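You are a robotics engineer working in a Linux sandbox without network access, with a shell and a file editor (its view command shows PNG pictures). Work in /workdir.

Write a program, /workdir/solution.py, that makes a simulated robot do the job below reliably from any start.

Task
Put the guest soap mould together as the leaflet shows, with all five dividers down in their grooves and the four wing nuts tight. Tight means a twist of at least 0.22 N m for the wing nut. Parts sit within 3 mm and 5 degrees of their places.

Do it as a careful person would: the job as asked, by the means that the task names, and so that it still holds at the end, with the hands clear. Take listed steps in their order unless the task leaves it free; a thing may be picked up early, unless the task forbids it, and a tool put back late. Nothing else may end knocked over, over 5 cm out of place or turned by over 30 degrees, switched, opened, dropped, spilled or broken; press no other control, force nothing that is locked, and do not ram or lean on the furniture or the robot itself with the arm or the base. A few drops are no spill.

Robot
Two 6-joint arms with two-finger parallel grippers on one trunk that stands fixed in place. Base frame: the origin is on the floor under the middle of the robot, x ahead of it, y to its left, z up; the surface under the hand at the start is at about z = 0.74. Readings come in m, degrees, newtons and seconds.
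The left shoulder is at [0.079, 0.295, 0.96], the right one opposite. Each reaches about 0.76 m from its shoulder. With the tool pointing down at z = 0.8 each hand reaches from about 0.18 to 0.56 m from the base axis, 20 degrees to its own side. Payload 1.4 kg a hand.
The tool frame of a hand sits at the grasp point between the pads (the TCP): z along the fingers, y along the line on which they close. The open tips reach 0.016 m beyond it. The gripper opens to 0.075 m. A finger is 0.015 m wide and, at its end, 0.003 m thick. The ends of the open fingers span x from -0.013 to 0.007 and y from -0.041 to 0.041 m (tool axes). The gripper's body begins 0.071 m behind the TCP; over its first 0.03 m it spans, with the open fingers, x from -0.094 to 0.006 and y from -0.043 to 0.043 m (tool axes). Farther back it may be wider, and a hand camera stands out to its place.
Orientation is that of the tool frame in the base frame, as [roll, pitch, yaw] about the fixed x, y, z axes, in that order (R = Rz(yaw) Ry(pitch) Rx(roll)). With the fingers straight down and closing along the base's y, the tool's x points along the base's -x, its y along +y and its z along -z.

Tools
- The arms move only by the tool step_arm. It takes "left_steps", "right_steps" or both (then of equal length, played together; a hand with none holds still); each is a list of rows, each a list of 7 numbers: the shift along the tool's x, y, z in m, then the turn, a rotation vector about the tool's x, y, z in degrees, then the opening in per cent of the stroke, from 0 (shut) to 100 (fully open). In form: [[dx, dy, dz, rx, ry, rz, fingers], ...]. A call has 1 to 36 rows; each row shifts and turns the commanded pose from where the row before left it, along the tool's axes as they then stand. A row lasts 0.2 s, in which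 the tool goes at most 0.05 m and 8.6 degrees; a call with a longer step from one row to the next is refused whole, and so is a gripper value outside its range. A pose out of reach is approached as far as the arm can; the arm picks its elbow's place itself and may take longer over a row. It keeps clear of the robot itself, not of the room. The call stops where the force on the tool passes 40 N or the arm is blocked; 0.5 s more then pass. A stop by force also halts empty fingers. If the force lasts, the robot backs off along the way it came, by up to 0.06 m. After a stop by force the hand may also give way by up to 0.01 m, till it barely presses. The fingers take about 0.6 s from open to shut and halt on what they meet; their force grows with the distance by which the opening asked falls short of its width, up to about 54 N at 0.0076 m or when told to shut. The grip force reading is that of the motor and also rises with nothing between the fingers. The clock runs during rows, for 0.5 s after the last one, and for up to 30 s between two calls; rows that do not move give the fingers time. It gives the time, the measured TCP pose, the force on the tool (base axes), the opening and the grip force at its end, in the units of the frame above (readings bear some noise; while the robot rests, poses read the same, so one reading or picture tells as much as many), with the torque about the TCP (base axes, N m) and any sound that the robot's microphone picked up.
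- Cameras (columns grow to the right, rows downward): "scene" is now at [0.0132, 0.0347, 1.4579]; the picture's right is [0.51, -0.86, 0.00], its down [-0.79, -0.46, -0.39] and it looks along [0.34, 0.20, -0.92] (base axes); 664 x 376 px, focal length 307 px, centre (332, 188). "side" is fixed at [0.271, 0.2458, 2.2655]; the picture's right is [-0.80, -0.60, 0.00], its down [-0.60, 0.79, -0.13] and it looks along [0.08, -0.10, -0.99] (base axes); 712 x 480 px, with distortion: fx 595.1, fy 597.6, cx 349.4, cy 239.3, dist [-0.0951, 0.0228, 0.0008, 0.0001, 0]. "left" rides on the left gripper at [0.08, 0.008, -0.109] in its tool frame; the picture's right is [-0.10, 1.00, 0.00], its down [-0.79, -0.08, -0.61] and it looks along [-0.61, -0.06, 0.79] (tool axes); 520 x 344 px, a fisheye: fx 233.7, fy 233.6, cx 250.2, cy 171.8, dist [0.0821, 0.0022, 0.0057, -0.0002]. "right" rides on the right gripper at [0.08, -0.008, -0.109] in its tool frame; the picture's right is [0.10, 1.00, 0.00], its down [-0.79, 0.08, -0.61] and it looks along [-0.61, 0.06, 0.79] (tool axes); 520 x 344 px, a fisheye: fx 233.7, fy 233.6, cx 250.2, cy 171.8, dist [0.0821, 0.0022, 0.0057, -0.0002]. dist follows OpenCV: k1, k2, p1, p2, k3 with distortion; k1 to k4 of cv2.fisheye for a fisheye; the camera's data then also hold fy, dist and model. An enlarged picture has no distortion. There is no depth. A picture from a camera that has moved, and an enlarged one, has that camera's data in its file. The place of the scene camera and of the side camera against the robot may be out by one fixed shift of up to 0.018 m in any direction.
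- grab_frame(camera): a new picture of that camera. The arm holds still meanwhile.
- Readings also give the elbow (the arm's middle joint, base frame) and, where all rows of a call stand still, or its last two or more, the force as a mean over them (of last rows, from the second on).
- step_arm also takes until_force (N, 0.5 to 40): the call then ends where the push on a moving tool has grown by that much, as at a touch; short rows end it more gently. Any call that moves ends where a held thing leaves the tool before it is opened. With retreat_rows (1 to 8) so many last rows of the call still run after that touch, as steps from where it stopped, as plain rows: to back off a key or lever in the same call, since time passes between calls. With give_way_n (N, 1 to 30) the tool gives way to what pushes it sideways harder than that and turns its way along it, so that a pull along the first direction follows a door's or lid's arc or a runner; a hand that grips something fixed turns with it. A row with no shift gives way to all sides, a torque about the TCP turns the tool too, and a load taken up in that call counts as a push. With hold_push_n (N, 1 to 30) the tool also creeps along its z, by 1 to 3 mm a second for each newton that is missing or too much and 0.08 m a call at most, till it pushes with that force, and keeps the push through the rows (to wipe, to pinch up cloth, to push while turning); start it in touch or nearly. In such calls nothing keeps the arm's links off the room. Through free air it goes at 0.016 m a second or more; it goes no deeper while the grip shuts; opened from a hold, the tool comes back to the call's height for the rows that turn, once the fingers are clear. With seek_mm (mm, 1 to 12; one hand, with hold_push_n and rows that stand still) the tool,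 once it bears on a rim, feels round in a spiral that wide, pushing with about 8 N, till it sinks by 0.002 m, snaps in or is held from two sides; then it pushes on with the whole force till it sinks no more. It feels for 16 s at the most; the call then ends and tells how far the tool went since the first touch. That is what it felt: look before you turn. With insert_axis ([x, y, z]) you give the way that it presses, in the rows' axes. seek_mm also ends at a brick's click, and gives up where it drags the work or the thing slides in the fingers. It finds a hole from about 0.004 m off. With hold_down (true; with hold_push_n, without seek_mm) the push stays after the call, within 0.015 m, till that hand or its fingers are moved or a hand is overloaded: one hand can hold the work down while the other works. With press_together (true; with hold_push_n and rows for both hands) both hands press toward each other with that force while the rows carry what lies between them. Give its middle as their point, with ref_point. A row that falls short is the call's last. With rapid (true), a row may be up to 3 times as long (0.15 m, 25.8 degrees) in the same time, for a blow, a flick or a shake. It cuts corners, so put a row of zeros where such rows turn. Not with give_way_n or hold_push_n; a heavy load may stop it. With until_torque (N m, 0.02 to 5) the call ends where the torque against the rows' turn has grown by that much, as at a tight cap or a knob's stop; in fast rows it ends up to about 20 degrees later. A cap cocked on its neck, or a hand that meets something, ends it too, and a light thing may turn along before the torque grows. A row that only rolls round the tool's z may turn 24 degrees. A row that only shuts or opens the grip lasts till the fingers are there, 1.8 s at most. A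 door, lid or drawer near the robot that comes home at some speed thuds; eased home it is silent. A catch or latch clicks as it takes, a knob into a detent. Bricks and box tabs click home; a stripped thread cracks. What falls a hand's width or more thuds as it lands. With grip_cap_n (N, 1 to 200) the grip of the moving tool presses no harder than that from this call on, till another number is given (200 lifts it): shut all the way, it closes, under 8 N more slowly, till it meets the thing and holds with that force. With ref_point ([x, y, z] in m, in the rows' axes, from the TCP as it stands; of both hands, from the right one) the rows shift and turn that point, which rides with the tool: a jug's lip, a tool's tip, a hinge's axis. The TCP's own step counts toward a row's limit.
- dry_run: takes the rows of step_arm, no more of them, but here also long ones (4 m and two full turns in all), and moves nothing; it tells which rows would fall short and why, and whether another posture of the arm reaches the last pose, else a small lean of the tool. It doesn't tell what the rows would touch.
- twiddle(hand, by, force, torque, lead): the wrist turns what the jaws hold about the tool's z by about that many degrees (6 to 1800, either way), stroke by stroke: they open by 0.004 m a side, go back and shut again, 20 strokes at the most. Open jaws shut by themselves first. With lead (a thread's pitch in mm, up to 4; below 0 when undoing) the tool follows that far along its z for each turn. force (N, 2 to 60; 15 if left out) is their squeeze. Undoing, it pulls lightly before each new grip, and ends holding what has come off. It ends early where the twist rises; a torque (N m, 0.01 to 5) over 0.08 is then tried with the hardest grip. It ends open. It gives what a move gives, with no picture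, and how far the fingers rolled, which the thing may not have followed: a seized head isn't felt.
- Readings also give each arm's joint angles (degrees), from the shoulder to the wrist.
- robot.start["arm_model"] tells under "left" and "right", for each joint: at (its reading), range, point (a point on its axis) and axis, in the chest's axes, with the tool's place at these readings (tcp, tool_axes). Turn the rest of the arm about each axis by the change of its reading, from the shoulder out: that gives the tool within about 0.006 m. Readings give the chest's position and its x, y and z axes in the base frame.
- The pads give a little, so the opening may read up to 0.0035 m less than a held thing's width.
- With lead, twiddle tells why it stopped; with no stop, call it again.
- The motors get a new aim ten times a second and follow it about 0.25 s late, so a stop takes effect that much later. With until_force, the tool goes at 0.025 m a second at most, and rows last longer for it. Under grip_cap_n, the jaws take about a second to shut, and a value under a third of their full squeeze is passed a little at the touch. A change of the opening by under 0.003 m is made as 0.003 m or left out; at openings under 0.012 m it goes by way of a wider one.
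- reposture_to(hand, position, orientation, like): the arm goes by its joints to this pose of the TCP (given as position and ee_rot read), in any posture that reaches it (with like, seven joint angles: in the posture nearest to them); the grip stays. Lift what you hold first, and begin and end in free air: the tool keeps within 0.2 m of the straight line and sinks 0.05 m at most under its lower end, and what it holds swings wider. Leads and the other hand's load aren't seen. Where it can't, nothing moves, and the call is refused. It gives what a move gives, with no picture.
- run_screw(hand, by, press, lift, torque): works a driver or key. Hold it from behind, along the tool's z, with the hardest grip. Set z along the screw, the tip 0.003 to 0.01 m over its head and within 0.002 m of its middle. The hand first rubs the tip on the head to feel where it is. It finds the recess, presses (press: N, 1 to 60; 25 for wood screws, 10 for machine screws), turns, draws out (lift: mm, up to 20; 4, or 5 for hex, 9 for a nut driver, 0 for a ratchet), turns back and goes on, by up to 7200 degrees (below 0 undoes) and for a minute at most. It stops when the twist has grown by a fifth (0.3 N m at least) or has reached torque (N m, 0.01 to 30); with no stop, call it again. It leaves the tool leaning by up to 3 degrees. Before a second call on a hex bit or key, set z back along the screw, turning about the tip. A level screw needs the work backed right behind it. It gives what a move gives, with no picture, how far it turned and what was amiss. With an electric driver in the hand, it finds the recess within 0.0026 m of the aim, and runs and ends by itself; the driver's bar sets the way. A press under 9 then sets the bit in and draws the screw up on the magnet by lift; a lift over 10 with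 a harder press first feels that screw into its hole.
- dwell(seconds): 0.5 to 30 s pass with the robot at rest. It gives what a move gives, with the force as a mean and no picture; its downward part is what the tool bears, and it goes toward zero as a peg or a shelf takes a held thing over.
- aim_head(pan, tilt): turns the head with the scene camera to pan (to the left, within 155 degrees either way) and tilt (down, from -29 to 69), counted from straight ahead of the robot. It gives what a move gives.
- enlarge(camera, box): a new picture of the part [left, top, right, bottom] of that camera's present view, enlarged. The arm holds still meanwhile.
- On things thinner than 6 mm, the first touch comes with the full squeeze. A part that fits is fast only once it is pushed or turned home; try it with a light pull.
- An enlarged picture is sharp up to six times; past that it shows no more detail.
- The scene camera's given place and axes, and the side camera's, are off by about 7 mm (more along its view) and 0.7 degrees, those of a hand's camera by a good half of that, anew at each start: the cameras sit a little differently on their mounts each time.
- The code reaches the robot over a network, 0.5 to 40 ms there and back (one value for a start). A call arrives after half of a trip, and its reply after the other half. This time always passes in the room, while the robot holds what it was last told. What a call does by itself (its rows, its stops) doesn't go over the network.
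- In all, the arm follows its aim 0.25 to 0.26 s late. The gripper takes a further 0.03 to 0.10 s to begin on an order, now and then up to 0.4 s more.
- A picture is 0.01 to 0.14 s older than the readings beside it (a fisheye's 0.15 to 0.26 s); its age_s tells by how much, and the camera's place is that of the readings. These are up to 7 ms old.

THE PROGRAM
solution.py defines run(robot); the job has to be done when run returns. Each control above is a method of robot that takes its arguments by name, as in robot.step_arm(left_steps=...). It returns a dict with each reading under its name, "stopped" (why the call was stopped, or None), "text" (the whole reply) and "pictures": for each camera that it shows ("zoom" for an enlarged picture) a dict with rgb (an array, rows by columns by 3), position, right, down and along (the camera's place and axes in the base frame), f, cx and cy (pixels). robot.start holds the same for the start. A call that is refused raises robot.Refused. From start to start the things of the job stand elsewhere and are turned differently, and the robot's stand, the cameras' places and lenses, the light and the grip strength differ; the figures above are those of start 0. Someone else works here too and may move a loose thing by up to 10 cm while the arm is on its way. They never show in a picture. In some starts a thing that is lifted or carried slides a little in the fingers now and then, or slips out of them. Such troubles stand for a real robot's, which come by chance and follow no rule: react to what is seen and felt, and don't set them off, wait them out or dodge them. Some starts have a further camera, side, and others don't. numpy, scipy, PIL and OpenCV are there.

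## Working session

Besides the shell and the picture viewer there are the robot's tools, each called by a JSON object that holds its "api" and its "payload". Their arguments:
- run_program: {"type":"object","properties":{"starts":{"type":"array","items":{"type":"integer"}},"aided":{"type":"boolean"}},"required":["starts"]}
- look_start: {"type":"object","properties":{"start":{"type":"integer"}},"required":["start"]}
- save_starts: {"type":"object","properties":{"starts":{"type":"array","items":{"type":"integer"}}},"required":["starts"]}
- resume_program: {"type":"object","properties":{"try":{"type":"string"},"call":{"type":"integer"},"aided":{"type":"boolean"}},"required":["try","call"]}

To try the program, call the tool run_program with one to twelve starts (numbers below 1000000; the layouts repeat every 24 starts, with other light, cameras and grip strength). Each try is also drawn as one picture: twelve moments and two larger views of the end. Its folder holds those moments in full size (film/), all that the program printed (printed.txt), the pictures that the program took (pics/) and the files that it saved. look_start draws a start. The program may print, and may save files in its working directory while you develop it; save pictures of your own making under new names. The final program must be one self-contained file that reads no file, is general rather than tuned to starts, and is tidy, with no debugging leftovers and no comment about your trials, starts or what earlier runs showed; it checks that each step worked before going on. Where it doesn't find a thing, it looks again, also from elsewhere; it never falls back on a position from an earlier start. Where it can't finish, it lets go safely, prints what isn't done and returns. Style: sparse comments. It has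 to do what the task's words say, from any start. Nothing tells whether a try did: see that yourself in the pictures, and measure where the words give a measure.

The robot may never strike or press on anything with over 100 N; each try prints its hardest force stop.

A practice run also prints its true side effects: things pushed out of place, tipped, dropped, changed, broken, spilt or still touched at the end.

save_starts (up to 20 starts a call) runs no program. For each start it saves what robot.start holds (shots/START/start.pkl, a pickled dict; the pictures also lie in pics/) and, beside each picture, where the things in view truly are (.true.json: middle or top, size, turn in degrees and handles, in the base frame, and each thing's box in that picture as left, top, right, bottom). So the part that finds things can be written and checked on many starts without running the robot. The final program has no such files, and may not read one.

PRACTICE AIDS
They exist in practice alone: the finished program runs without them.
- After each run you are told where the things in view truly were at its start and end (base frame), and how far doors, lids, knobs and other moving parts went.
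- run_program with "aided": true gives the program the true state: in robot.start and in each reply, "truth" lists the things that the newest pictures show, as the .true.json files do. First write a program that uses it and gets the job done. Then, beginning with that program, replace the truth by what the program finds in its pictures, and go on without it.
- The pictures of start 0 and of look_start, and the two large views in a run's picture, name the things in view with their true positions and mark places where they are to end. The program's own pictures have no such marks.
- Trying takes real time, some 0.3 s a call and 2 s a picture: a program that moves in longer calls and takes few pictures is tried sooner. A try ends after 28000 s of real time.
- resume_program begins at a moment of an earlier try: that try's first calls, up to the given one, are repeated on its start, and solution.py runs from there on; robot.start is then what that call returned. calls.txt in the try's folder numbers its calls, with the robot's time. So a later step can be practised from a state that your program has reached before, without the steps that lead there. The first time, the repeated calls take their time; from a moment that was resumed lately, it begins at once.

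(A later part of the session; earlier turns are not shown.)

View /workdir/runs/032_start39/film.png

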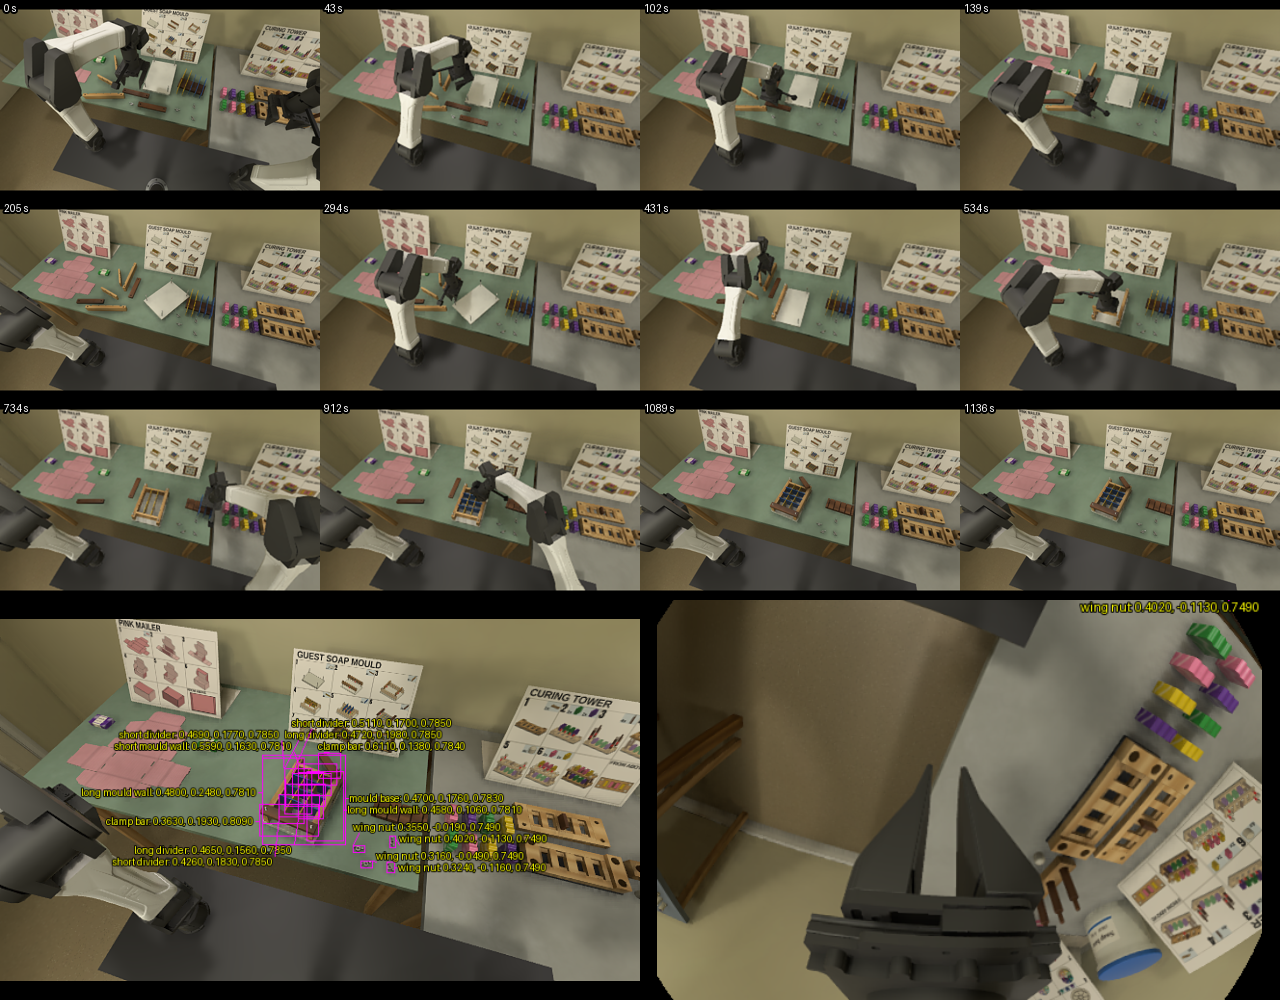

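```bash
cd /workdir && wc -l src/* && cat src/a_base.py src/b_shapes.py
```

```text
   102 src/a_base.py
   210 src/b_shapes.py
   357 src/c_vision.py
    57 src/d_chain.py
   221 src/e_arm.py
    97 src/f_world.py
   245 src/g_survey.py
   355 src/h_plan.py
   301 src/i_hands.py
   108 src/i_mate.py
   109 src/i_nut.py
   147 src/j_job.py
  2309 total
"""Assembles the guest soap mould with both arms, guided by model fits to the camera pictures."""
from contextlib import suppress
from functools import cached_property, lru_cache
from itertools import product

import cv2
import numpy as np
from scipy.optimize import linear_sum_assignment
from scipy.spatial import ConvexHull
from scipy.spatial.transform import Rotation

MM = 0.001
DEG = np.pi / 180
TABLE = 0.74
HANDS = ("left", "right")
UP = np.array([0.0, 0.0, 1.0])


class Trouble(Exception):
    pass


class Lost(Trouble):
    """A part is not where it was believed to be."""


class Stuck(Trouble):
    """No move is known that would bring the job further."""


# ---------------------------------------------------------------- geometry

def rot(v):
    return cv2.Rodrigues(np.asarray(v, float))[0]


def rotvec(R):
    return Rotation.from_matrix(R).as_rotvec()


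def pose(R=None, p=None):
    T = np.eye(4)
    if R is not None:
        T[:3, :3] = R
    if p is not None:
        T[:3, 3] = p
    return T


def shift(x=0.0, y=0.0, z=0.0):
    return pose(p=(x, y, z))


def turn(x=0.0, y=0.0, z=0.0):
    return pose(rot((x, y, z)))


def flat(x, y, yaw, z=TABLE):
    return pose(rot((0, 0, yaw)), (x, y, z))


def inv(T):
    return pose(T[:3, :3].T, -T[:3, :3].T @ T[:3, 3])


def apply(T, X):
    return np.asarray(X, float) @ T[:3, :3].T + T[:3, 3]


def twist(v):
    return pose(rot(v[3:]), v[:3])


def untwist(T):
    return np.r_[T[:3, 3], rotvec(T[:3, :3])]


def yaw_of(T):
    return np.arctan2(T[1, 0], T[0, 0])


def wrap(a, period=2 * np.pi):
    return (a + period / 2) % period - period / 2


def unit(v):
    return v / np.maximum(np.linalg.norm(v, axis=-1, keepdims=True), 1e-12)


def nearest_rotation(M):
    u, _, v = np.linalg.svd(M)
    return u @ v


def blend(A, B, t):
    return A @ twist(t * untwist(inv(A) @ B))


def sigmas(*v):
    """Three lengths in mm and three angles in degrees."""
    return np.array(v, float) * ([MM] * 3 + [DEG] * 3)



# ---------------------------------------------------------------- shapes

GREEN, GREY, WOOD, BROWN, YELLOW, BLUE, OTHER, WHITE, BLACK, STEEL = range(10)
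PLAIN, HOLE, ROD, RING = range(4)

PLATE = 19 * MM
WALL_H = 42 * MM
BAR_H = 15 * MM
HUB_H = 8.8 * MM
STUD_X, STUD_Y, STUD_TOP = 108.3 * MM, 72.2 * MM, 87 * MM
CELL_X, CELL_Y, END_X = 43.3 * MM, 21.65 * MM, 91.1 * MM
SLOT, WIDE_SLOT = (4.3 * MM, 3.85 * MM), (13.1 * MM, 4.9 * MM)
RACK_PITCH, RACK_FLOOR = 35 * MM, 6 * MM
STROKE = 75 * MM
TIP = 16 * MM


class Solid:
    """A convex body."""

    def __init__(self, corners):
        self.corners = np.array(corners, float)
        self.planes = np.unique(ConvexHull(self.corners).equations.round(7), axis=0)

    def blocks(self, eye, X, inset):
        start = self.planes[:, :3] @ eye + self.planes[:, 3] + inset
        rate = (X - eye) @ self.planes[:, :3].T
        with np.errstate(divide="ignore", invalid="ignore"):
            t = -start / rate
        enter = np.where(rate < 0, t, 0.0).max(1)
        leave = np.where(rate >= 0, t, 1.0).min(1)
        return np.maximum(enter, 0) < np.minimum(leave, 1)

    def distance(self, X):
        return (X @ self.planes[:, :3].T + self.planes[:, 3]).max(-1)


def box(x0, x1, y0, y1, z0, z1):
    return Solid([(x, y, z) for x in (x0, x1) for y in (y0, y1) for z in (z0, z1)])


def post(x, y, z0, z1, radius):
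    return Solid([(x + radius * np.cos(t), y + radius * np.sin(t), z) for t in np.arange(10) * np.pi / 5 for z in (z0, z1)])


class Shape:
    """Points along a part's edges, each with its direction and the normals of the two faces that meet there."""

    def __init__(self, name, colour, size, spacing=3.1 * MM):
        self.name, self.colour, self.size, self.spacing = name, colour, np.array(size) * MM, spacing
        self.rows = np.zeros((0, 15))
        self.solids, self.rounding = [], 0.0

    def add(self, P, along, a, b, radius, kind=PLAIN, colour=None):
        n = len(P)
        tail = [radius, kind, self.colour if colour is None else colour]
        self.rows = np.vstack([self.rows, np.hstack([P] + [np.broadcast_to(v, (n, 3)) for v in (along, a, b, tail)])])

    def edge(self, p, q, a, b, radius, kind=PLAIN, colour=None):
        p, q = np.array(p, float), np.array(q, float)
        length = np.linalg.norm(q - p)
        trim = min(0.25 * length, 0.4 * self.spacing)
        s = np.linspace(trim, length - trim, max(int(length / self.spacing) + 2, 4 if length > 3 * MM else 1)) / length
        self.add(p + s[:, None] * (q - p), (q - p) / length, a, b, radius, kind, colour)

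    def prism(self, outline, lo, hi, radius, frame=np.eye(3)):
        """An anticlockwise outline, drawn out along the third of the frame's axes."""
        pts = np.array(outline, float) @ frame[:2]
        w, self.rounding = frame[2], radius
        steps = unit(np.roll(pts, -1, 0) - pts)
        normals = np.cross(steps, np.cross(frame[0], frame[1]))
        for i, p in enumerate(pts):
            q = pts[(i + 1) % len(pts)]
            self.edge(p + lo * w, q + lo * w, -w, normals[i], radius)
            if hi is not None:
                self.edge(p + hi * w, q + hi * w, w, normals[i], radius)
                if normals[i - 1] @ steps[i] < -0.5:
                    self.edge(p + lo * w, p + hi * w, normals[i - 1], normals[i], radius)

    def ring(self, x, y, z, radius, kind=HOLE, colour=None, n=20):
        t = np.arange(n) * 2 * np.pi / n
        out = np.c_[np.cos(t), np.sin(t), np.zeros(n)]
        self.add(radius * out + (x, y, z), np.cross(UP, out), UP, -out if kind == HOLE else out, 0.0, kind, colour)

    def rod(self, x, y, z0, z1, radius):
        for side in (1, -1):
            self.edge((x, y, z0), (x, y, z1), (side, 0, 0), (0, 0, 0), radius, ROD, STEEL)

    @cached_property
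    def hull(self):
        return Solid(np.vstack([solid.corners for solid in self.solids]))

    def block(self):
        (l, w, h) = self.size
        return box(-l / 2, l / 2, -w / 2, w / 2, 0, h)


UPRIGHT = np.array([(1.0, 0, 0), (0, 0, 1), (0, 1, 0)])


def rectangle(l, w):
    return [(-l / 2, -w / 2), (l / 2, -w / 2), (l / 2, w / 2), (-l / 2, w / 2)]


def wall(name, size, grooves):
    """The grooves (middle, width, depth) are on the +y side."""
    s = Shape(name, WOOD, size)
    s.grooves = np.array(grooves)
    right, y = s.size[:2] / 2
    left = -right
    outline = rectangle(*s.size[:2])[:3]
    s.solids.append(box(left, right, -y, y - max(g[2] for g in grooves), 0, WALL_H))
    for x, w, d in sorted(grooves, reverse=True):
        outline += [(x + w / 2, y), (x + w / 2, y - d), (x - w / 2, y - d), (x - w / 2, y)]
        s.solids.append(box(x + w / 2, right, -y, y, 0, WALL_H))
        right = x - w / 2
    s.solids.append(box(left, right, -y, y, 0, WALL_H))
    s.prism(outline + [(left, y)], 0, WALL_H, 0.5 * MM)
    return s


def long_wall():
    s = wall("long wall", (244, 18, 42), [(k * CELL_X, *SLOT) for k in (-1, 0, 1)] + [(k * END_X, *WIDE_SLOT) for k in (-1, 1)])
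    for k in (-1, 1):
        s.ring(k * STUD_X, 0, WALL_H - 0.8 * MM, 3.7 * MM)
    return s


def divider(name, colour, length, cuts, from_top):
    s = Shape(name, colour, (length, 3.2, 50.4))
    (l, t, _), h = s.size / 2, s.size[2]
    w, c, z = 2.2 * MM, 1.8 * MM, 24.5 * MM
    outline = [(-l, 0), (l, 0), (l, h)]
    for x in sorted(cuts, reverse=True):
        outline += [(x + w + c, h), (x + w, h - c), (x + w, z), (x - w, z), (x - w, h - c), (x - w - c, h)]
    outline.append((-l, h))
    if not from_top:
        outline = [(x, h - z) for x, z in outline[::-1]]
    s.prism(outline, -t, t, 0.3 * MM, UPRIGHT)
    s.solids.append(s.block())
    return s


def plank(name, size):
    s = Shape(name, BROWN, size)
    s.prism(rectangle(*s.size[:2]), 0, s.size[2], 0.7 * MM)
    s.solids.append(s.block())
    return s


def clamp_bar():
    s = plank("clamp bar", (172.2, 30, 15))
    for k in (-1, 1):
        s.ring(k * STUD_Y, 0, BAR_H - 0.8 * MM, 3.85 * MM)
    return s


def mould_base():
    s = Shape("base", GREY, (248, 176, 19))
    s.prism(rectangle(*s.size[:2]), 3 * MM, PLATE, 2 * MM)
    s.solids.append(s.block())
    for x in (-STUD_X, STUD_X):
        for y in (-STUD_Y, STUD_Y):
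            s.rod(x, y, PLATE + 2 * MM, STUD_TOP - 2 * MM, 3 * MM)
            s.ring(x, y, STUD_TOP, 2 * MM, RING, STEEL, 12)
            s.solids.append(post(x, y, PLATE, STUD_TOP, 3 * MM))
    return s


def wing_nut():
    s = Shape("wing nut", STEEL, (34, 15, 18), 1.3 * MM)
    s.ring(0, 0, HUB_H - 0.3 * MM, 7.0 * MM, RING, n=36)
    s.ring(0, 0, HUB_H - 0.4 * MM, 3.3 * MM, n=24)
    s.prism([(7.4 * MM * np.cos(t), 7.4 * MM * np.sin(t)) for t in np.arange(30) * np.pi / 15], 0, None, 0.3 * MM)
    s.rod(0, 0, 0.5 * MM, HUB_H - 0.5 * MM, 7.2 * MM)
    s.solids.append(post(0, 0, 0, HUB_H - 0.4 * MM, 7.3 * MM))
    wing = np.array([(6.5, 2.6), (10.9, 3.2), (16.7, 9.2), (17, 15), (13.6, 18), (9.3, 17.1), (5.8, 8.4)]) * MM
    for outline in (wing, wing[::-1] * (-1, 1)):
        s.prism(outline, -1.7 * MM, 1.7 * MM, 0.4 * MM, UPRIGHT)
        s.solids.append(Solid([(x, y, z) for x, z in outline for y in (-1.7 * MM, 1.7 * MM)]))
    return s


def finger(side):
    """In the tool's frame with the jaws shut; sections are (z, x from, x to, thickness)."""
    s = Shape("finger", BLACK, (0, 0, 0), 1.0 * MM)
    sections = np.array(FINGER) * MM
    rings = [[(x, side * y, z) for x in (x0, x1) for y in (0, t)] for z, x0, x1, t in sections]
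    s.solids = [Solid(a + b) for a, b in zip(rings, rings[1:])]
    (slant, _, inner, outer), (slant2, _, _, outer2) = rings[:2]
    X, Y = np.array([1.0, 0, 0]), np.array([0.0, side, 0])
    s.edge(outer, outer2, X, Y, 0.3 * MM)
    s.edge(inner, outer, X, UP, 0.3 * MM)
    s.edge(inner, slant, -Y, UP, 0.3 * MM)
    s.edge(slant, slant2, -Y, unit(UP - X), 0.3 * MM)
    return s


FINGER = [(16, -3, 5, 3), (-4, -23, 6, 6.5), (-26, -46, 6.5, 15), (-52, -75, 7, 24), (-75, -90, 7, 24)]
SHAPES = dict(base=mould_base(), long=long_wall(), bar=clamp_bar(), nut=wing_nut(), rack=plank("rack", (70, 168.5, 19)),
              short=wall("short wall", (135, 12, 42), [(k * CELL_Y, *SLOT) for k in (-1, 1)]),
              yellow=divider("long divider", YELLOW, 177, (-CELL_X, 0, CELL_X), True),
              blue=divider("short divider", BLUE, 132.9, (-CELL_Y, CELL_Y), False))
FINGERS = {side: finger(side) for side in (-1, 1)}
PALM = Shape("palm", BLACK, (0, 0, 0))
PALM.solids.append(box(-0.094, 0.006, -0.045, 0.045, -0.2, -0.064))
MOULD = Shape("mould", WOOD, (248, 176, 72))
MOULD.solids += [MOULD.block()] + [box(k * 0.093, k * 0.124, -0.088, 0.088, 0, 0.088) for k in (-1, 1)]
```

```bash
cd /workdir && cat src/c_vision.py src/d_chain.py
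```

```text
# ---------------------------------------------------------------- pictures

# Hues as (log red/green, log blue/green), counted from the table's hue: class, two ends of a line, spread.
HUES = [(GREEN, (-0.01, 0.02), (0.02, -0.06), 0.04), (GREY, (0.11, 0.14), (0.20, -0.08), 0.045),
        (WOOD, (0.29, -0.24), (0.58, -0.95), 0.075), (BROWN, (0.32, 0.03), (0.55, -0.27), 0.055),
        (YELLOW, (0.30, -1.05), (0.42, -2.6), 0.10), (BLUE, (-0.08, 0.36), (-0.65, 0.85), 0.10),
        (OTHER, (0.38, 0.16), (0.9, 0.45), 0.04), (OTHER, (-0.25, -0.25), (-0.9, -0.75), 0.08),
        (OTHER, (0.25, 0.5), (0.8, 1.2), 0.08)]


def hue_table():
    a, b = np.meshgrid(np.arange(-100, 101) / 100, np.arange(-280, 131) / 100, indexing="ij")
    X = np.dstack([a, b])
    table = np.zeros(a.shape + (OTHER + 1,))
    for kind, p, q, spread in HUES:
        p, d = np.array(p), np.subtract(q, p)
        along = np.clip((X - p) @ d / (d @ d), 0, 1)
        table[..., kind] += (1 + np.sum((X - p - along[..., None] * d) ** 2, -1) / (4 * spread ** 2)) ** -4.0
    table[..., OTHER] += 1e-4
    return (table / table.sum(-1, keepdims=True)).astype(np.float32)


HUE_TABLE = hue_table()


def log_colour(rgb):
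    v = np.log(rgb + 4.0)
    return v[..., 0] - v[..., 1], v[..., 2] - v[..., 1], v[..., 1]


class Picture:
    def __init__(self, shot, hue=None):
        self.rgb = cv2.GaussianBlur(shot["rgb"].astype(np.float32), (0, 0), 0.7)
        self.size = np.array(self.rgb.shape[1::-1])
        self.focal = np.array([shot["f"], shot.get("fy", shot["f"])])
        self.centre = np.array([shot["cx"], shot["cy"]]) - 0.5
        self.fisheye = shot["dist"] if shot.get("model") == "fisheye" else None
        self.given = pose(nearest_rotation(np.array([shot["right"], shot["down"], shot["along"]]).T), shot["position"])
        self.find_table(hue)

    def find_table(self, hue):
        """The table's hue and brightness set the white balance."""
        a, b, light = (v.ravel() for v in log_colour(cv2.resize(self.rgb, None, fx=0.25, fy=0.25, interpolation=cv2.INTER_AREA)))
        lit = light > 3.4
        if hue is None:
            count = np.histogram2d(a[lit], b[lit], bins=(50, 70), range=((-0.35, 0.15), (-0.55, 0.15)))[0]
            count = cv2.GaussianBlur(count, (0, 0), 1.5)
            peaks = np.argwhere((count == cv2.dilate(count, np.ones((5, 5)))) & (count > 0.12 * count.max()))
            hue = peaks[0] / 100 + (-0.345, -0.545) if len(peaks) else np.array([-0.12, -0.2])
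        near = lit & (np.hypot(a - hue[0], (b - hue[1]) / 1.5) < 0.045)
        self.hue = np.array([np.median(a[near]), np.median(b[near])]) if near.mean() > 0.03 else hue
        self.light = np.median(light[near]) if near.mean() > 0.03 else np.percentile(light, 60) - 0.3

    def classify(self, rgb):
        a, b, light = log_colour(rgb)
        i = np.clip((a - self.hue[0]) * 100 + 100.5, 0, 200).astype(int)
        j = np.clip((b - self.hue[1]) * 100 + 280.5, 0, 410).astype(int)
        p = HUE_TABLE[i, j]
        light = light - self.light
        white = p[..., GREY] * np.clip((light + 0.35) / 0.3, 0, 1)
        black = (p[..., GREY] + 0.5 * p[..., OTHER]) * np.clip((-0.3 - light) / 0.3, 0, 1)
        p[..., BROWN] += p[..., WOOD] * np.clip((-0.7 - light) / 0.3, 0, 1) * (b - self.hue[1] > -0.42)
        return np.concatenate([p, np.stack([white, black, np.ones_like(white)], -1)], -1)

    @cached_property
    def grain(self):
        """The direction of the edges as a doubled angle, of length one where they are clear."""
        gx, gy = (cv2.Sobel(self.rgb, -1, *d, scale=0.125) for d in ((1, 0), (0, 1)))
        xx, yy, xy = (gx * gx).sum(2), (gy * gy).sum(2), (gx * gy).sum(2)
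        return np.dstack([xx - yy, 2 * xy]) / (xx + yy + (0.018 * (np.linalg.norm(self.rgb, axis=2) + 25)) ** 2)[..., None]

    def project(self, X):
        """Pixels of points given in the camera's frame."""
        if self.fisheye is None:
            return X[..., :2] / np.maximum(X[..., 2:], 1e-4) * self.focal + self.centre
        r = np.maximum(np.hypot(X[..., 0], X[..., 1]), 1e-9)
        t = np.arctan2(r, X[..., 2])
        bent = t * np.polyval(np.r_[self.fisheye[::-1], 1.0], np.minimum(t * t, 2.0))
        return X[..., :2] * (bent / r)[..., None] * self.focal + self.centre

    def inside(self, uv, margin=0):
        ok = np.all((uv >= margin) & (uv <= self.size - 1 - margin), -1)
        if self.fisheye is not None:
            ok &= np.linalg.norm((uv - self.centre) / self.focal, axis=-1) < 1.12
        return ok

    def sample(self, uv):
        uv = uv.astype(np.float32)
        return cv2.remap(self.rgb, uv[..., 0], uv[..., 1], cv2.INTER_LINEAR, borderMode=cv2.BORDER_REPLICATE)


# ---------------------------------------------------------------- model fitting

class Node:
    """A frame or a part, placed relative to its parent, with a belief about where it is."""

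    def __init__(self, T, shape=None, parent=None):
        self.T, self.shape, self.parent = T, shape, parent

    @property
    def world(self):
        return self.T if self.parent is None else self.parent.world @ self.T

    def chain(self):
        return [self] + ([] if self.parent is None else self.parent.chain())

    def attach(self, parent):
        T = self.world
        self.parent, self.T = parent, T if parent is None else inv(parent.world) @ T


class View:
    """Pictures taken from one place; `hiding` are bodies that are in the way but are not fitted."""

    def __init__(self, camera, pictures, hiding=()):
        self.camera, self.pictures, self.hiding = camera, pictures, list(hiding)


def hidden(part, eye, X, inset):
    T = inv(part.world)
    eye, X = apply(T, eye), apply(T, X)
    near = part.shape.hull.blocks(eye, X, inset)
    if near.any() and len(part.shape.solids) > 1:
        near[near] = np.any([solid.blocks(eye, X[near], inset) for solid in part.shape.solids], 0)
    return near


def visible_edges(part, view, others):
    """The part's edge points that the camera sees: place, outward direction (part's frame), kind and colour."""
    rows = part.shape.rows
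    eye = apply(inv(part.world), view.camera.world[:3, 3])
    P, along, a, b = rows[:, :3], rows[:, 3:6], rows[:, 6:9], rows[:, 9:12]
    radius, kind = rows[:, 12:13], rows[:, 13]
    sight = unit(eye - P)
    fa, fb = np.sum(a * sight, 1), np.sum(b * sight, 1)
    out = unit(np.cross(along, sight))
    rod, hole = kind == ROD, kind == HOLE
    out *= np.where(rod, a[:, 0], np.sign(np.sum(out * np.where(hole[:, None], b, a + b), 1)))[:, None]
    rim = np.minimum(fa, fb) < 0.0
    held = part.parent is not None and part.parent is view.camera.parent and part.shape.colour != BLACK
    bisector = unit(a + b)
    axis = P - radius * bisector / np.maximum(np.sum(bisector * a, 1, keepdims=True), 0.5)
    X = np.where(rod[:, None], P + radius * out, axis + radius * np.where(rim[:, None], out, bisector))
    keep = np.where(hole | (kind == RING), fa > 0.3, rod | np.where(rim, np.maximum(fa, fb) > 0.0, np.minimum(fa, fb) > (0.05 if held else 0.15)))
    keep &= np.abs(np.sum(along * sight, 1)) < 0.96
    index = np.flatnonzero(keep)
    world = apply(part.world, X[index])
    exempt = (kind[index] != PLAIN) & (part.shape.colour != STEEL)
    eye = view.camera.world[:3, 3]
    beyond = world + 0.12 * unit(world - eye) + 0.001 * out[index] @ part.world[:3, :3].T
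    seen = ~hidden(part, eye, world, max(0.45 * MM, 0.35 * part.shape.rounding)) | exempt
    alike = np.zeros(len(index), bool)
    for other in others:
        if other is not part:
            seen &= ~hidden(other, eye, world, -0.3 * MM)
            if other.shape.colour == part.shape.colour:
                alike |= hidden(other, eye, beyond, 0.0)
    for other in view.hiding:
        seen &= ~hidden(other, eye, world, -1.0 * MM)
    index, alike = index[seen], alike[seen]
    return dict(X=X[index], along=along[index], out=out[index], rim=rim[index] & ~alike & (kind[index] == PLAIN),
                kind=kind[index], colour=rows[index, 14].astype(int), freedom=np.sqrt(1 - 0.97 * held * out[index, 1] ** 2))


def find_edges(picture, T, edges, reach):
    """Looks across each edge point for the nearest likely edge of the picture, within about `reach` metres."""
    X = apply(T, edges["X"])
    uv = picture.project(X)
    tangent = unit(picture.project(X + 1e-4 * edges["along"] @ T[:3, :3].T) - uv)
    normal = np.c_[-tangent[:, 1], tangent[:, 0]]
    scale = np.sum((picture.project(X + 1e-4 * edges["out"] @ T[:3, :3].T) - uv) * normal, 1) / 1e-4
    normal *= np.sign(scale)[:, None]
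    scale = np.abs(scale)
    index = np.flatnonzero(picture.inside(uv, 4) & (X[:, 2] > 0.02))
    if not len(index):
        return None
    uv, tangent, normal, scale = uv[index], tangent[index], normal[index], scale[index]
    spread = np.clip(np.maximum(reach * edges["freedom"][index], 0.45 * MM) * scale, 1.0, 45)
    half = int(np.ceil(2 * spread.max())) + 4
    s = np.arange(-half, half + 1.0)
    line = uv[:, None] + s[None, :, None] * normal[:, None]
    width = np.clip(0.0004 * scale, 0.7, 3)[:, None, None] * tangent[:, None]
    rgb = sum(picture.sample(line + k * width) for k in (-1, 0, 1)) / 3
    slope = np.linalg.norm(rgb[:, 2:] - rgb[:, :-2], axis=2)
    contrast = (slope / (np.linalg.norm(rgb[:, 1:-1], axis=2) + 25))[:, 2:-2]
    classes = picture.classify(rgb)
    colour = edges["colour"][index, None]
    own = np.take_along_axis(classes, colour[..., None], 2)[..., 0]
    own = own + (colour == YELLOW) * 0.4 * classes[..., WOOD] + (colour == BROWN) * 0.3 * classes[..., WOOD]
    inner = np.maximum.reduce([own[:, :-6], own[:, 1:-5], own[:, 2:-4]])
    outer = np.minimum(own[:, 6:], own[:, 5:-1])
    darker = rgb[:, 5:-1].sum(2) < rgb[:, 1:-5].sum(2)
    rim, kind = edges["rim"][index, None], edges["kind"][index, None]
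    fits = np.where(rim, inner * (1 - 0.92 * outer), np.where(kind == HOLE, inner * darker, 0.5 * np.minimum(inner, np.maximum(outer, 0.2))))
    fits = np.where(colour == STEEL, 0.8, np.where((colour == GREY) & ~rim, 0.5 * np.maximum(inner, outer), fits))
    s = s[3:-3]
    peak = (slope[:, 2:-2] >= slope[:, 1:-3]) & (slope[:, 2:-2] > slope[:, 3:-1]) & picture.inside(line[:, 3:-3], 1)
    worth = peak * fits * np.clip((contrast - 0.015) / 0.08, 0, 1)
    score = worth * (0.6 + contrast) * np.exp(-0.5 * (s / spread[:, None]) ** 2) * (np.abs(s) <= 2 * spread[:, None] + 0.5)
    best = score.argmax(1)
    k = np.arange(len(best))
    lo, mid, hi = (slope[k, best + i] for i in (1, 2, 3))
    offset = s[best] + np.clip(0.5 * (lo - hi) / np.minimum(lo - 2 * mid + hi, -1e-6), -0.5, 0.5)
    return dict(index=index, normal=normal, scale=scale, uv=uv + offset[:, None] * normal,
                worth=np.where(score[k, best] > 0, worth[k, best], 0.0))


class Fit:
    """Moves the loose nodes until the parts' edges lie on those in the views.

    `loose` maps a node to its sigmas or covariance, or to a pair of that and its expected pose.
    """

    def __init__(self, views, parts, loose, scenery=(), reaches=(4, 2, 1, 0.5)):
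        self.nodes = list(loose)
        self.priors = [v if isinstance(v, tuple) else (v, n.T.copy()) for n, v in loose.items()]
        others = list(parts) + [p for p in scenery if p not in parts]
        edges = None
        for i, reach in enumerate(reaches):
            if i % 2 == 0:
                edges = [(view, part, visible_edges(part, view, others)) for view in views for part in parts]
            self.matches = []
            for view, part, e in edges:
                for picture in view.pictures:
                    m = find_edges(picture, inv(view.camera.world) @ part.world, e, reach * MM)
                    if m is not None:
                        m.update(view=view, part=part, picture=picture, X=e["X"][m["index"]], rim=e["rim"][m["index"]],
                                 outline=(e["rim"] | (e["colour"] == GREY))[m["index"]], across=np.abs(e["along"][m["index"], 0]) < 0.99)
                        self.matches.append(m)
            for narrow in (1.0, 0.5, 0.3):
                self.step(reach * MM * narrow)

    def step(self, tolerance):
        n = 6 * len(self.nodes)
        H, g = np.zeros((n, n)), np.zeros(n)
        for m in self.matches:
            camera, picture = m["view"].camera, m["picture"]
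            world = apply(m["part"].world, m["X"])
            X = apply(inv(camera.world), world)
            uv = picture.project(X)
            error = np.sum((uv - m["uv"]) * m["normal"], 1)
            slope = np.stack([np.sum((picture.project(X + 1e-5 * e) - uv) * m["normal"], 1) / 1e-5 for e in np.eye(3)], 1)
            slope = slope @ camera.world[:3, :3].T
            noise = np.hypot(0.35, m["scale"] * np.where(m["rim"], 0.10, 0.25) * MM)
            weight = m["worth"] / (1 + (error / np.hypot(noise, tolerance * m["scale"])) ** 2) ** 2 / noise ** 2 / 6
            J = np.zeros((len(X), n))
            for sign, chain in ((1, m["part"].chain()), (-1, camera.chain())):
                for node in chain:
                    if node in self.nodes:
                        k = 6 * self.nodes.index(node)
                        local = slope @ node.world[:3, :3]
                        J[:, k:k + 6] += sign * np.hstack([local, np.cross(apply(inv(node.world), world), local)])
            H += J.T @ (J * weight[:, None])
            g += J.T @ (weight * error)
            m.update(error=error, J=J, weight=weight, slope=slope)
        for k, (node, (sigma, expected)) in enumerate(zip(self.nodes, self.priors)):
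            k = slice(6 * k, 6 * k + 6)
            A = np.kron(np.eye(2), expected[:3, :3].T @ node.T[:3, :3])
            W = A.T @ np.linalg.inv(sigma if sigma.ndim == 2 else np.diag(sigma ** 2 + 1e-12))
            H[k, k] += W @ A
            g[k] += W @ untwist(inv(expected) @ node.T)
        self.cov = np.linalg.inv(H)
        for node, d in zip(self.nodes, (-self.cov @ g).reshape(-1, 6)):
            node.T = node.T @ twist(d)

    def support(self, *parts, across=False):
        """The share of the parts' outline, or of their crosswise edges, that lies on edges of the picture; and how many points do."""
        hits = [((m["worth"] > 0.15) & (np.abs(m["error"]) < np.hypot(0.8, 0.5 * MM * m["scale"])))[m["across" if across else "outline"]]
                for m in self.matches if m["part"] in parts]
        hits = np.concatenate(hits) if hits else np.zeros(0)
        return (hits.mean() if len(hits) else 0.0), int(hits.sum())

    def doubt(self, node):
        k = 6 * self.nodes.index(node)
        return self.cov[k:k + 6, k:k + 6]


def swing_onto(view, parts, node, span=7 * DEG):
    """Turns `node` about the camera so that the parts' outlines meet their colours in the first picture."""
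    picture, Tc = view.pictures[0], view.camera.world
    maps = cv2.GaussianBlur(picture.classify(picture.rgb), (0, 0), 2.0)
    X, sign, colour = [], [], []
    for part in parts:
        e = visible_edges(part, view, parts)
        for side in (-1, 1):
            X.append(apply(inv(Tc) @ part.world, e["X"] + side * 0.003 * e["out"])[e["rim"]][::3])
            colour.append(e["colour"][e["rim"]][::3])
            sign.append(np.full(len(X[-1]), -side))
    X, sign, colour = np.vstack(X), np.concatenate(sign), np.concatenate(colour)
    keep = picture.inside(picture.project(X), 10)
    X, sign, colour = X[keep], sign[keep], colour[keep]
    best = np.zeros(3)
    for half, n, rolls in ((span, 17, 5), (span / 6, 7, 5)):
        steps = np.linspace(-half, half, n)
        turns = best + np.array([(a, b, c) for a in steps for b in steps for c in np.linspace(-half, half, rolls) * 0.7])
        uv = picture.project(X @ Rotation.from_rotvec(turns).as_matrix())
        u, v = np.clip(uv + 0.5, 0, picture.size - 1).astype(int).transpose(2, 0, 1)
        best = turns[np.argmax((maps[v, u, colour] * sign).sum(1))]
    node.T = Tc @ pose(rot(best)) @ inv(Tc) @ node.T


def grid(x=0.0, y=0.0, z=0.0, step=0.5 * MM):
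    axes = [np.arange(-round(v / step), round(v / step) + 1) * step for v in (x, y, z)]
    return np.stack(np.meshgrid(*axes, indexing="ij"), -1).reshape(-1, 3)


def search(view, part, others, turns, shifts, step=0.5 * MM, pictures=(-1,), lengthwise=1.0, reluctance=0.0, stiff=1.0):
    """Moves the part, and what it carries, by the turn and shift in its own frame at which its edges best follow the pictures'."""
    pictures, start = [view.pictures[i] for i in pictures], part.T
    frame = inv(view.camera.world) @ part.world
    fields = [cv2.GaussianBlur(p.grain, (0, 0), max(0.5, 0.4 * step * p.focal[0] / np.linalg.norm(frame[:3, 3]))) for p in pictures]
    group = [(part, np.eye(4))] + [(p, p.T) for p in others if p.parent is part]
    best, least = (-1.0, start), [10] * len(pictures)
    for k, R in enumerate([np.eye(4)] + turns):
        part.T = start @ R
        edges = [(frame @ R @ T, visible_edges(p, view, others)) for p, T in group]
        X = np.vstack([apply(T, e["X"]) for T, e in edges])
        along = np.vstack([e["along"] @ T[:3, :3].T for T, e in edges])
        weights = np.concatenate([np.where(np.abs(e["along"][:, 0]) > 0.99, lengthwise, 1.0) for _, e in edges])
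        X, along, weights = (v[::1 + len(weights) // 400] for v in (X, along, weights))
        totals = np.maximum([p.inside(p.project(X)) @ weights for p in pictures], least)
        if k == 0:
            least = np.maximum(0.8 * totals, 10)
        elif len(X) > 10:
            score = -reluctance * np.sqrt(np.linalg.norm(shifts * stiff, axis=1) / 0.01 + np.linalg.norm(rotvec(R[:3, :3])) / (6 * DEG))
            for picture, field, total in zip(pictures, fields, totals):
                t = unit(picture.project(X + 1e-4 * along) - picture.project(X))
                uv = picture.project(X + (shifts @ frame[:3, :3].T)[:, None]).astype(np.float32)
                found = cv2.remap(field, uv[..., 0], uv[..., 1], cv2.INTER_LINEAR)
                score += (found[..., 0] * (t[:, 1] ** 2 - t[:, 0] ** 2) - found[..., 1] * 2 * t[:, 0] * t[:, 1]) @ weights / total / len(pictures)
            best = max(best, (score.max(), start @ pose(p=shifts[score.argmax()]) @ R), key=lambda b: b[0])
    part.T = best[1]
    return best[0]


def turns_about(point, axis, degrees):
    return [pose(p=point) @ pose(rot(np.multiply(axis, a * DEG))) @ pose(p=np.negative(point)) for a in degrees]


def groove_side(view, wall, others):
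    """How much more the wall's top is notched on its grooved side than on the other, from -1 to 1."""
    picture, (x, w, d) = view.pictures[0], wall.shape.grooves.T
    contrast = []
    for side in (1, -1):
        spots = np.array([np.c_[x + k * (w / 2 + 3 * MM), side * (wall.shape.size[1] / 2 - 0.55 * d), np.full(len(x), WALL_H)] for k in (-1, 0, 1)])
        X = apply(wall.world, spots)
        uv = picture.project(apply(inv(view.camera.world), X))
        seen = picture.inside(uv, 2).all(0)
        for other in list(others) + view.hiding:
            if other is not wall:
                seen &= ~hidden(other, view.camera.world[:3, 3], X.reshape(-1, 3), -MM).reshape(3, -1).any(0)
        rgb = np.log(picture.sample(uv) + 10)
        contrast.append(np.where(seen, np.linalg.norm(rgb[::2] - rgb[1], axis=2).min(0), np.nan))
    both = np.isfinite(contrast).all(0)
    a, b = np.array(contrast)[:, both].sum(1)
    return (a - b) / (a + b + 0.15)


# ---------------------------------------------------------------- kinematics

def reading_pose(reply, hand):
    return pose(Rotation.from_euler("xyz", reply[hand + "_ee_rot"], degrees=True).as_matrix(), reply[hand + "_position"])


class Chain:
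    """One arm's geometry. The angles are swing, shoulder, elbow (0 when straight), wrist pitch, wrist roll and twist."""

    def __init__(self, start, hand):
        model, used = start["arm_model"][hand], [0, 1, 3, 4, 5, 6]
        chest = np.array(start["chest position"])
        P, last = np.array(model["point"])[used] + chest, unit(np.array(model["axis"][6]))
        tool = pose(nearest_rotation(np.array(model["tool_axes"]).T), chest + model["tcp"])
        wrist = P[5] + last * ((P[4] - P[5]) @ last)
        self.root = np.r_[P[0, :2], P[1, 2]]
        self.offset = np.linalg.norm(P[1, :2] - P[0, :2])
        self.links = np.linalg.norm(np.diff([P[1], P[2], P[3], wrist], axis=0), axis=1)
        self.hand = -apply(inv(tool), wrist) * (1, 0, 1)
        self.limits = np.radians(model["range"])[used]
        self.limits[1:4] += (self.angles(tool) - np.radians(model["at"])[used])[1:4, None]
        self.limits[[0, 4, 5]] -= self.limits[[0, 4, 5]].mean(1, keepdims=True)

    def frames(self, q):
        """The tool's pose, and a point and the axis of each joint."""
        out, side = np.array([np.cos(q[0]), np.sin(q[0]), 0]), np.array([-np.sin(q[0]), np.cos(q[0]), 0])
        pitch = np.cumsum(q[1:4])
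        steps = self.links[:, None] * (np.outer(np.sin(pitch), out) + np.outer(np.cos(pitch), UP))
        P = np.cumsum(np.vstack([self.root, self.offset * out, steps, np.zeros(3)]), 0)
        W = rot(q[0] * UP) @ rot((0, pitch[2], 0))
        R = W @ rot((q[4], 0, 0)) @ rot(q[5] * UP)
        return pose(R, P[5] + R @ self.hand), P, np.array([UP, side, side, side, W[:, 0], R[:, 2]])

    def pose(self, q):
        return self.frames(q)[0]

    def solve(self, T):
        """The angles for any number of poses, and how much reach is left over in metres."""
        R = T[..., :3, :3]
        wrist = T[..., :3, 3] - R @ self.hand - self.root
        swing = np.arctan2(wrist[..., 1], wrist[..., 0])
        c, s = np.cos(swing)[..., None], np.sin(swing)[..., None]
        out, side = c * R[..., 0, :] + s * R[..., 1, :], c * R[..., 1, :] - s * R[..., 0, :]
        pitch = np.arctan2(out[..., 2], R[..., 2, 2]) % (2 * np.pi)
        a, b, w = self.links
        r = np.hypot(wrist[..., 0], wrist[..., 1]) - self.offset - w * np.sin(pitch)
        z = wrist[..., 2] - w * np.cos(pitch)
        elbow = np.arccos(np.clip((r * r + z * z - a * a - b * b) / (2 * a * b), -1, 1))
        shoulder = np.arctan2(r, z) - np.arctan2(b * np.sin(elbow), a + b * np.cos(elbow))
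        q = [swing, shoulder, elbow, pitch - shoulder - elbow, -np.arcsin(np.clip(side[..., 2], -1, 1)),
             np.arctan2(side[..., 0], side[..., 1])]
        return np.stack(q, -1), a + b - np.hypot(r, z)

    def angles(self, T):
        return self.solve(T)[0]
```

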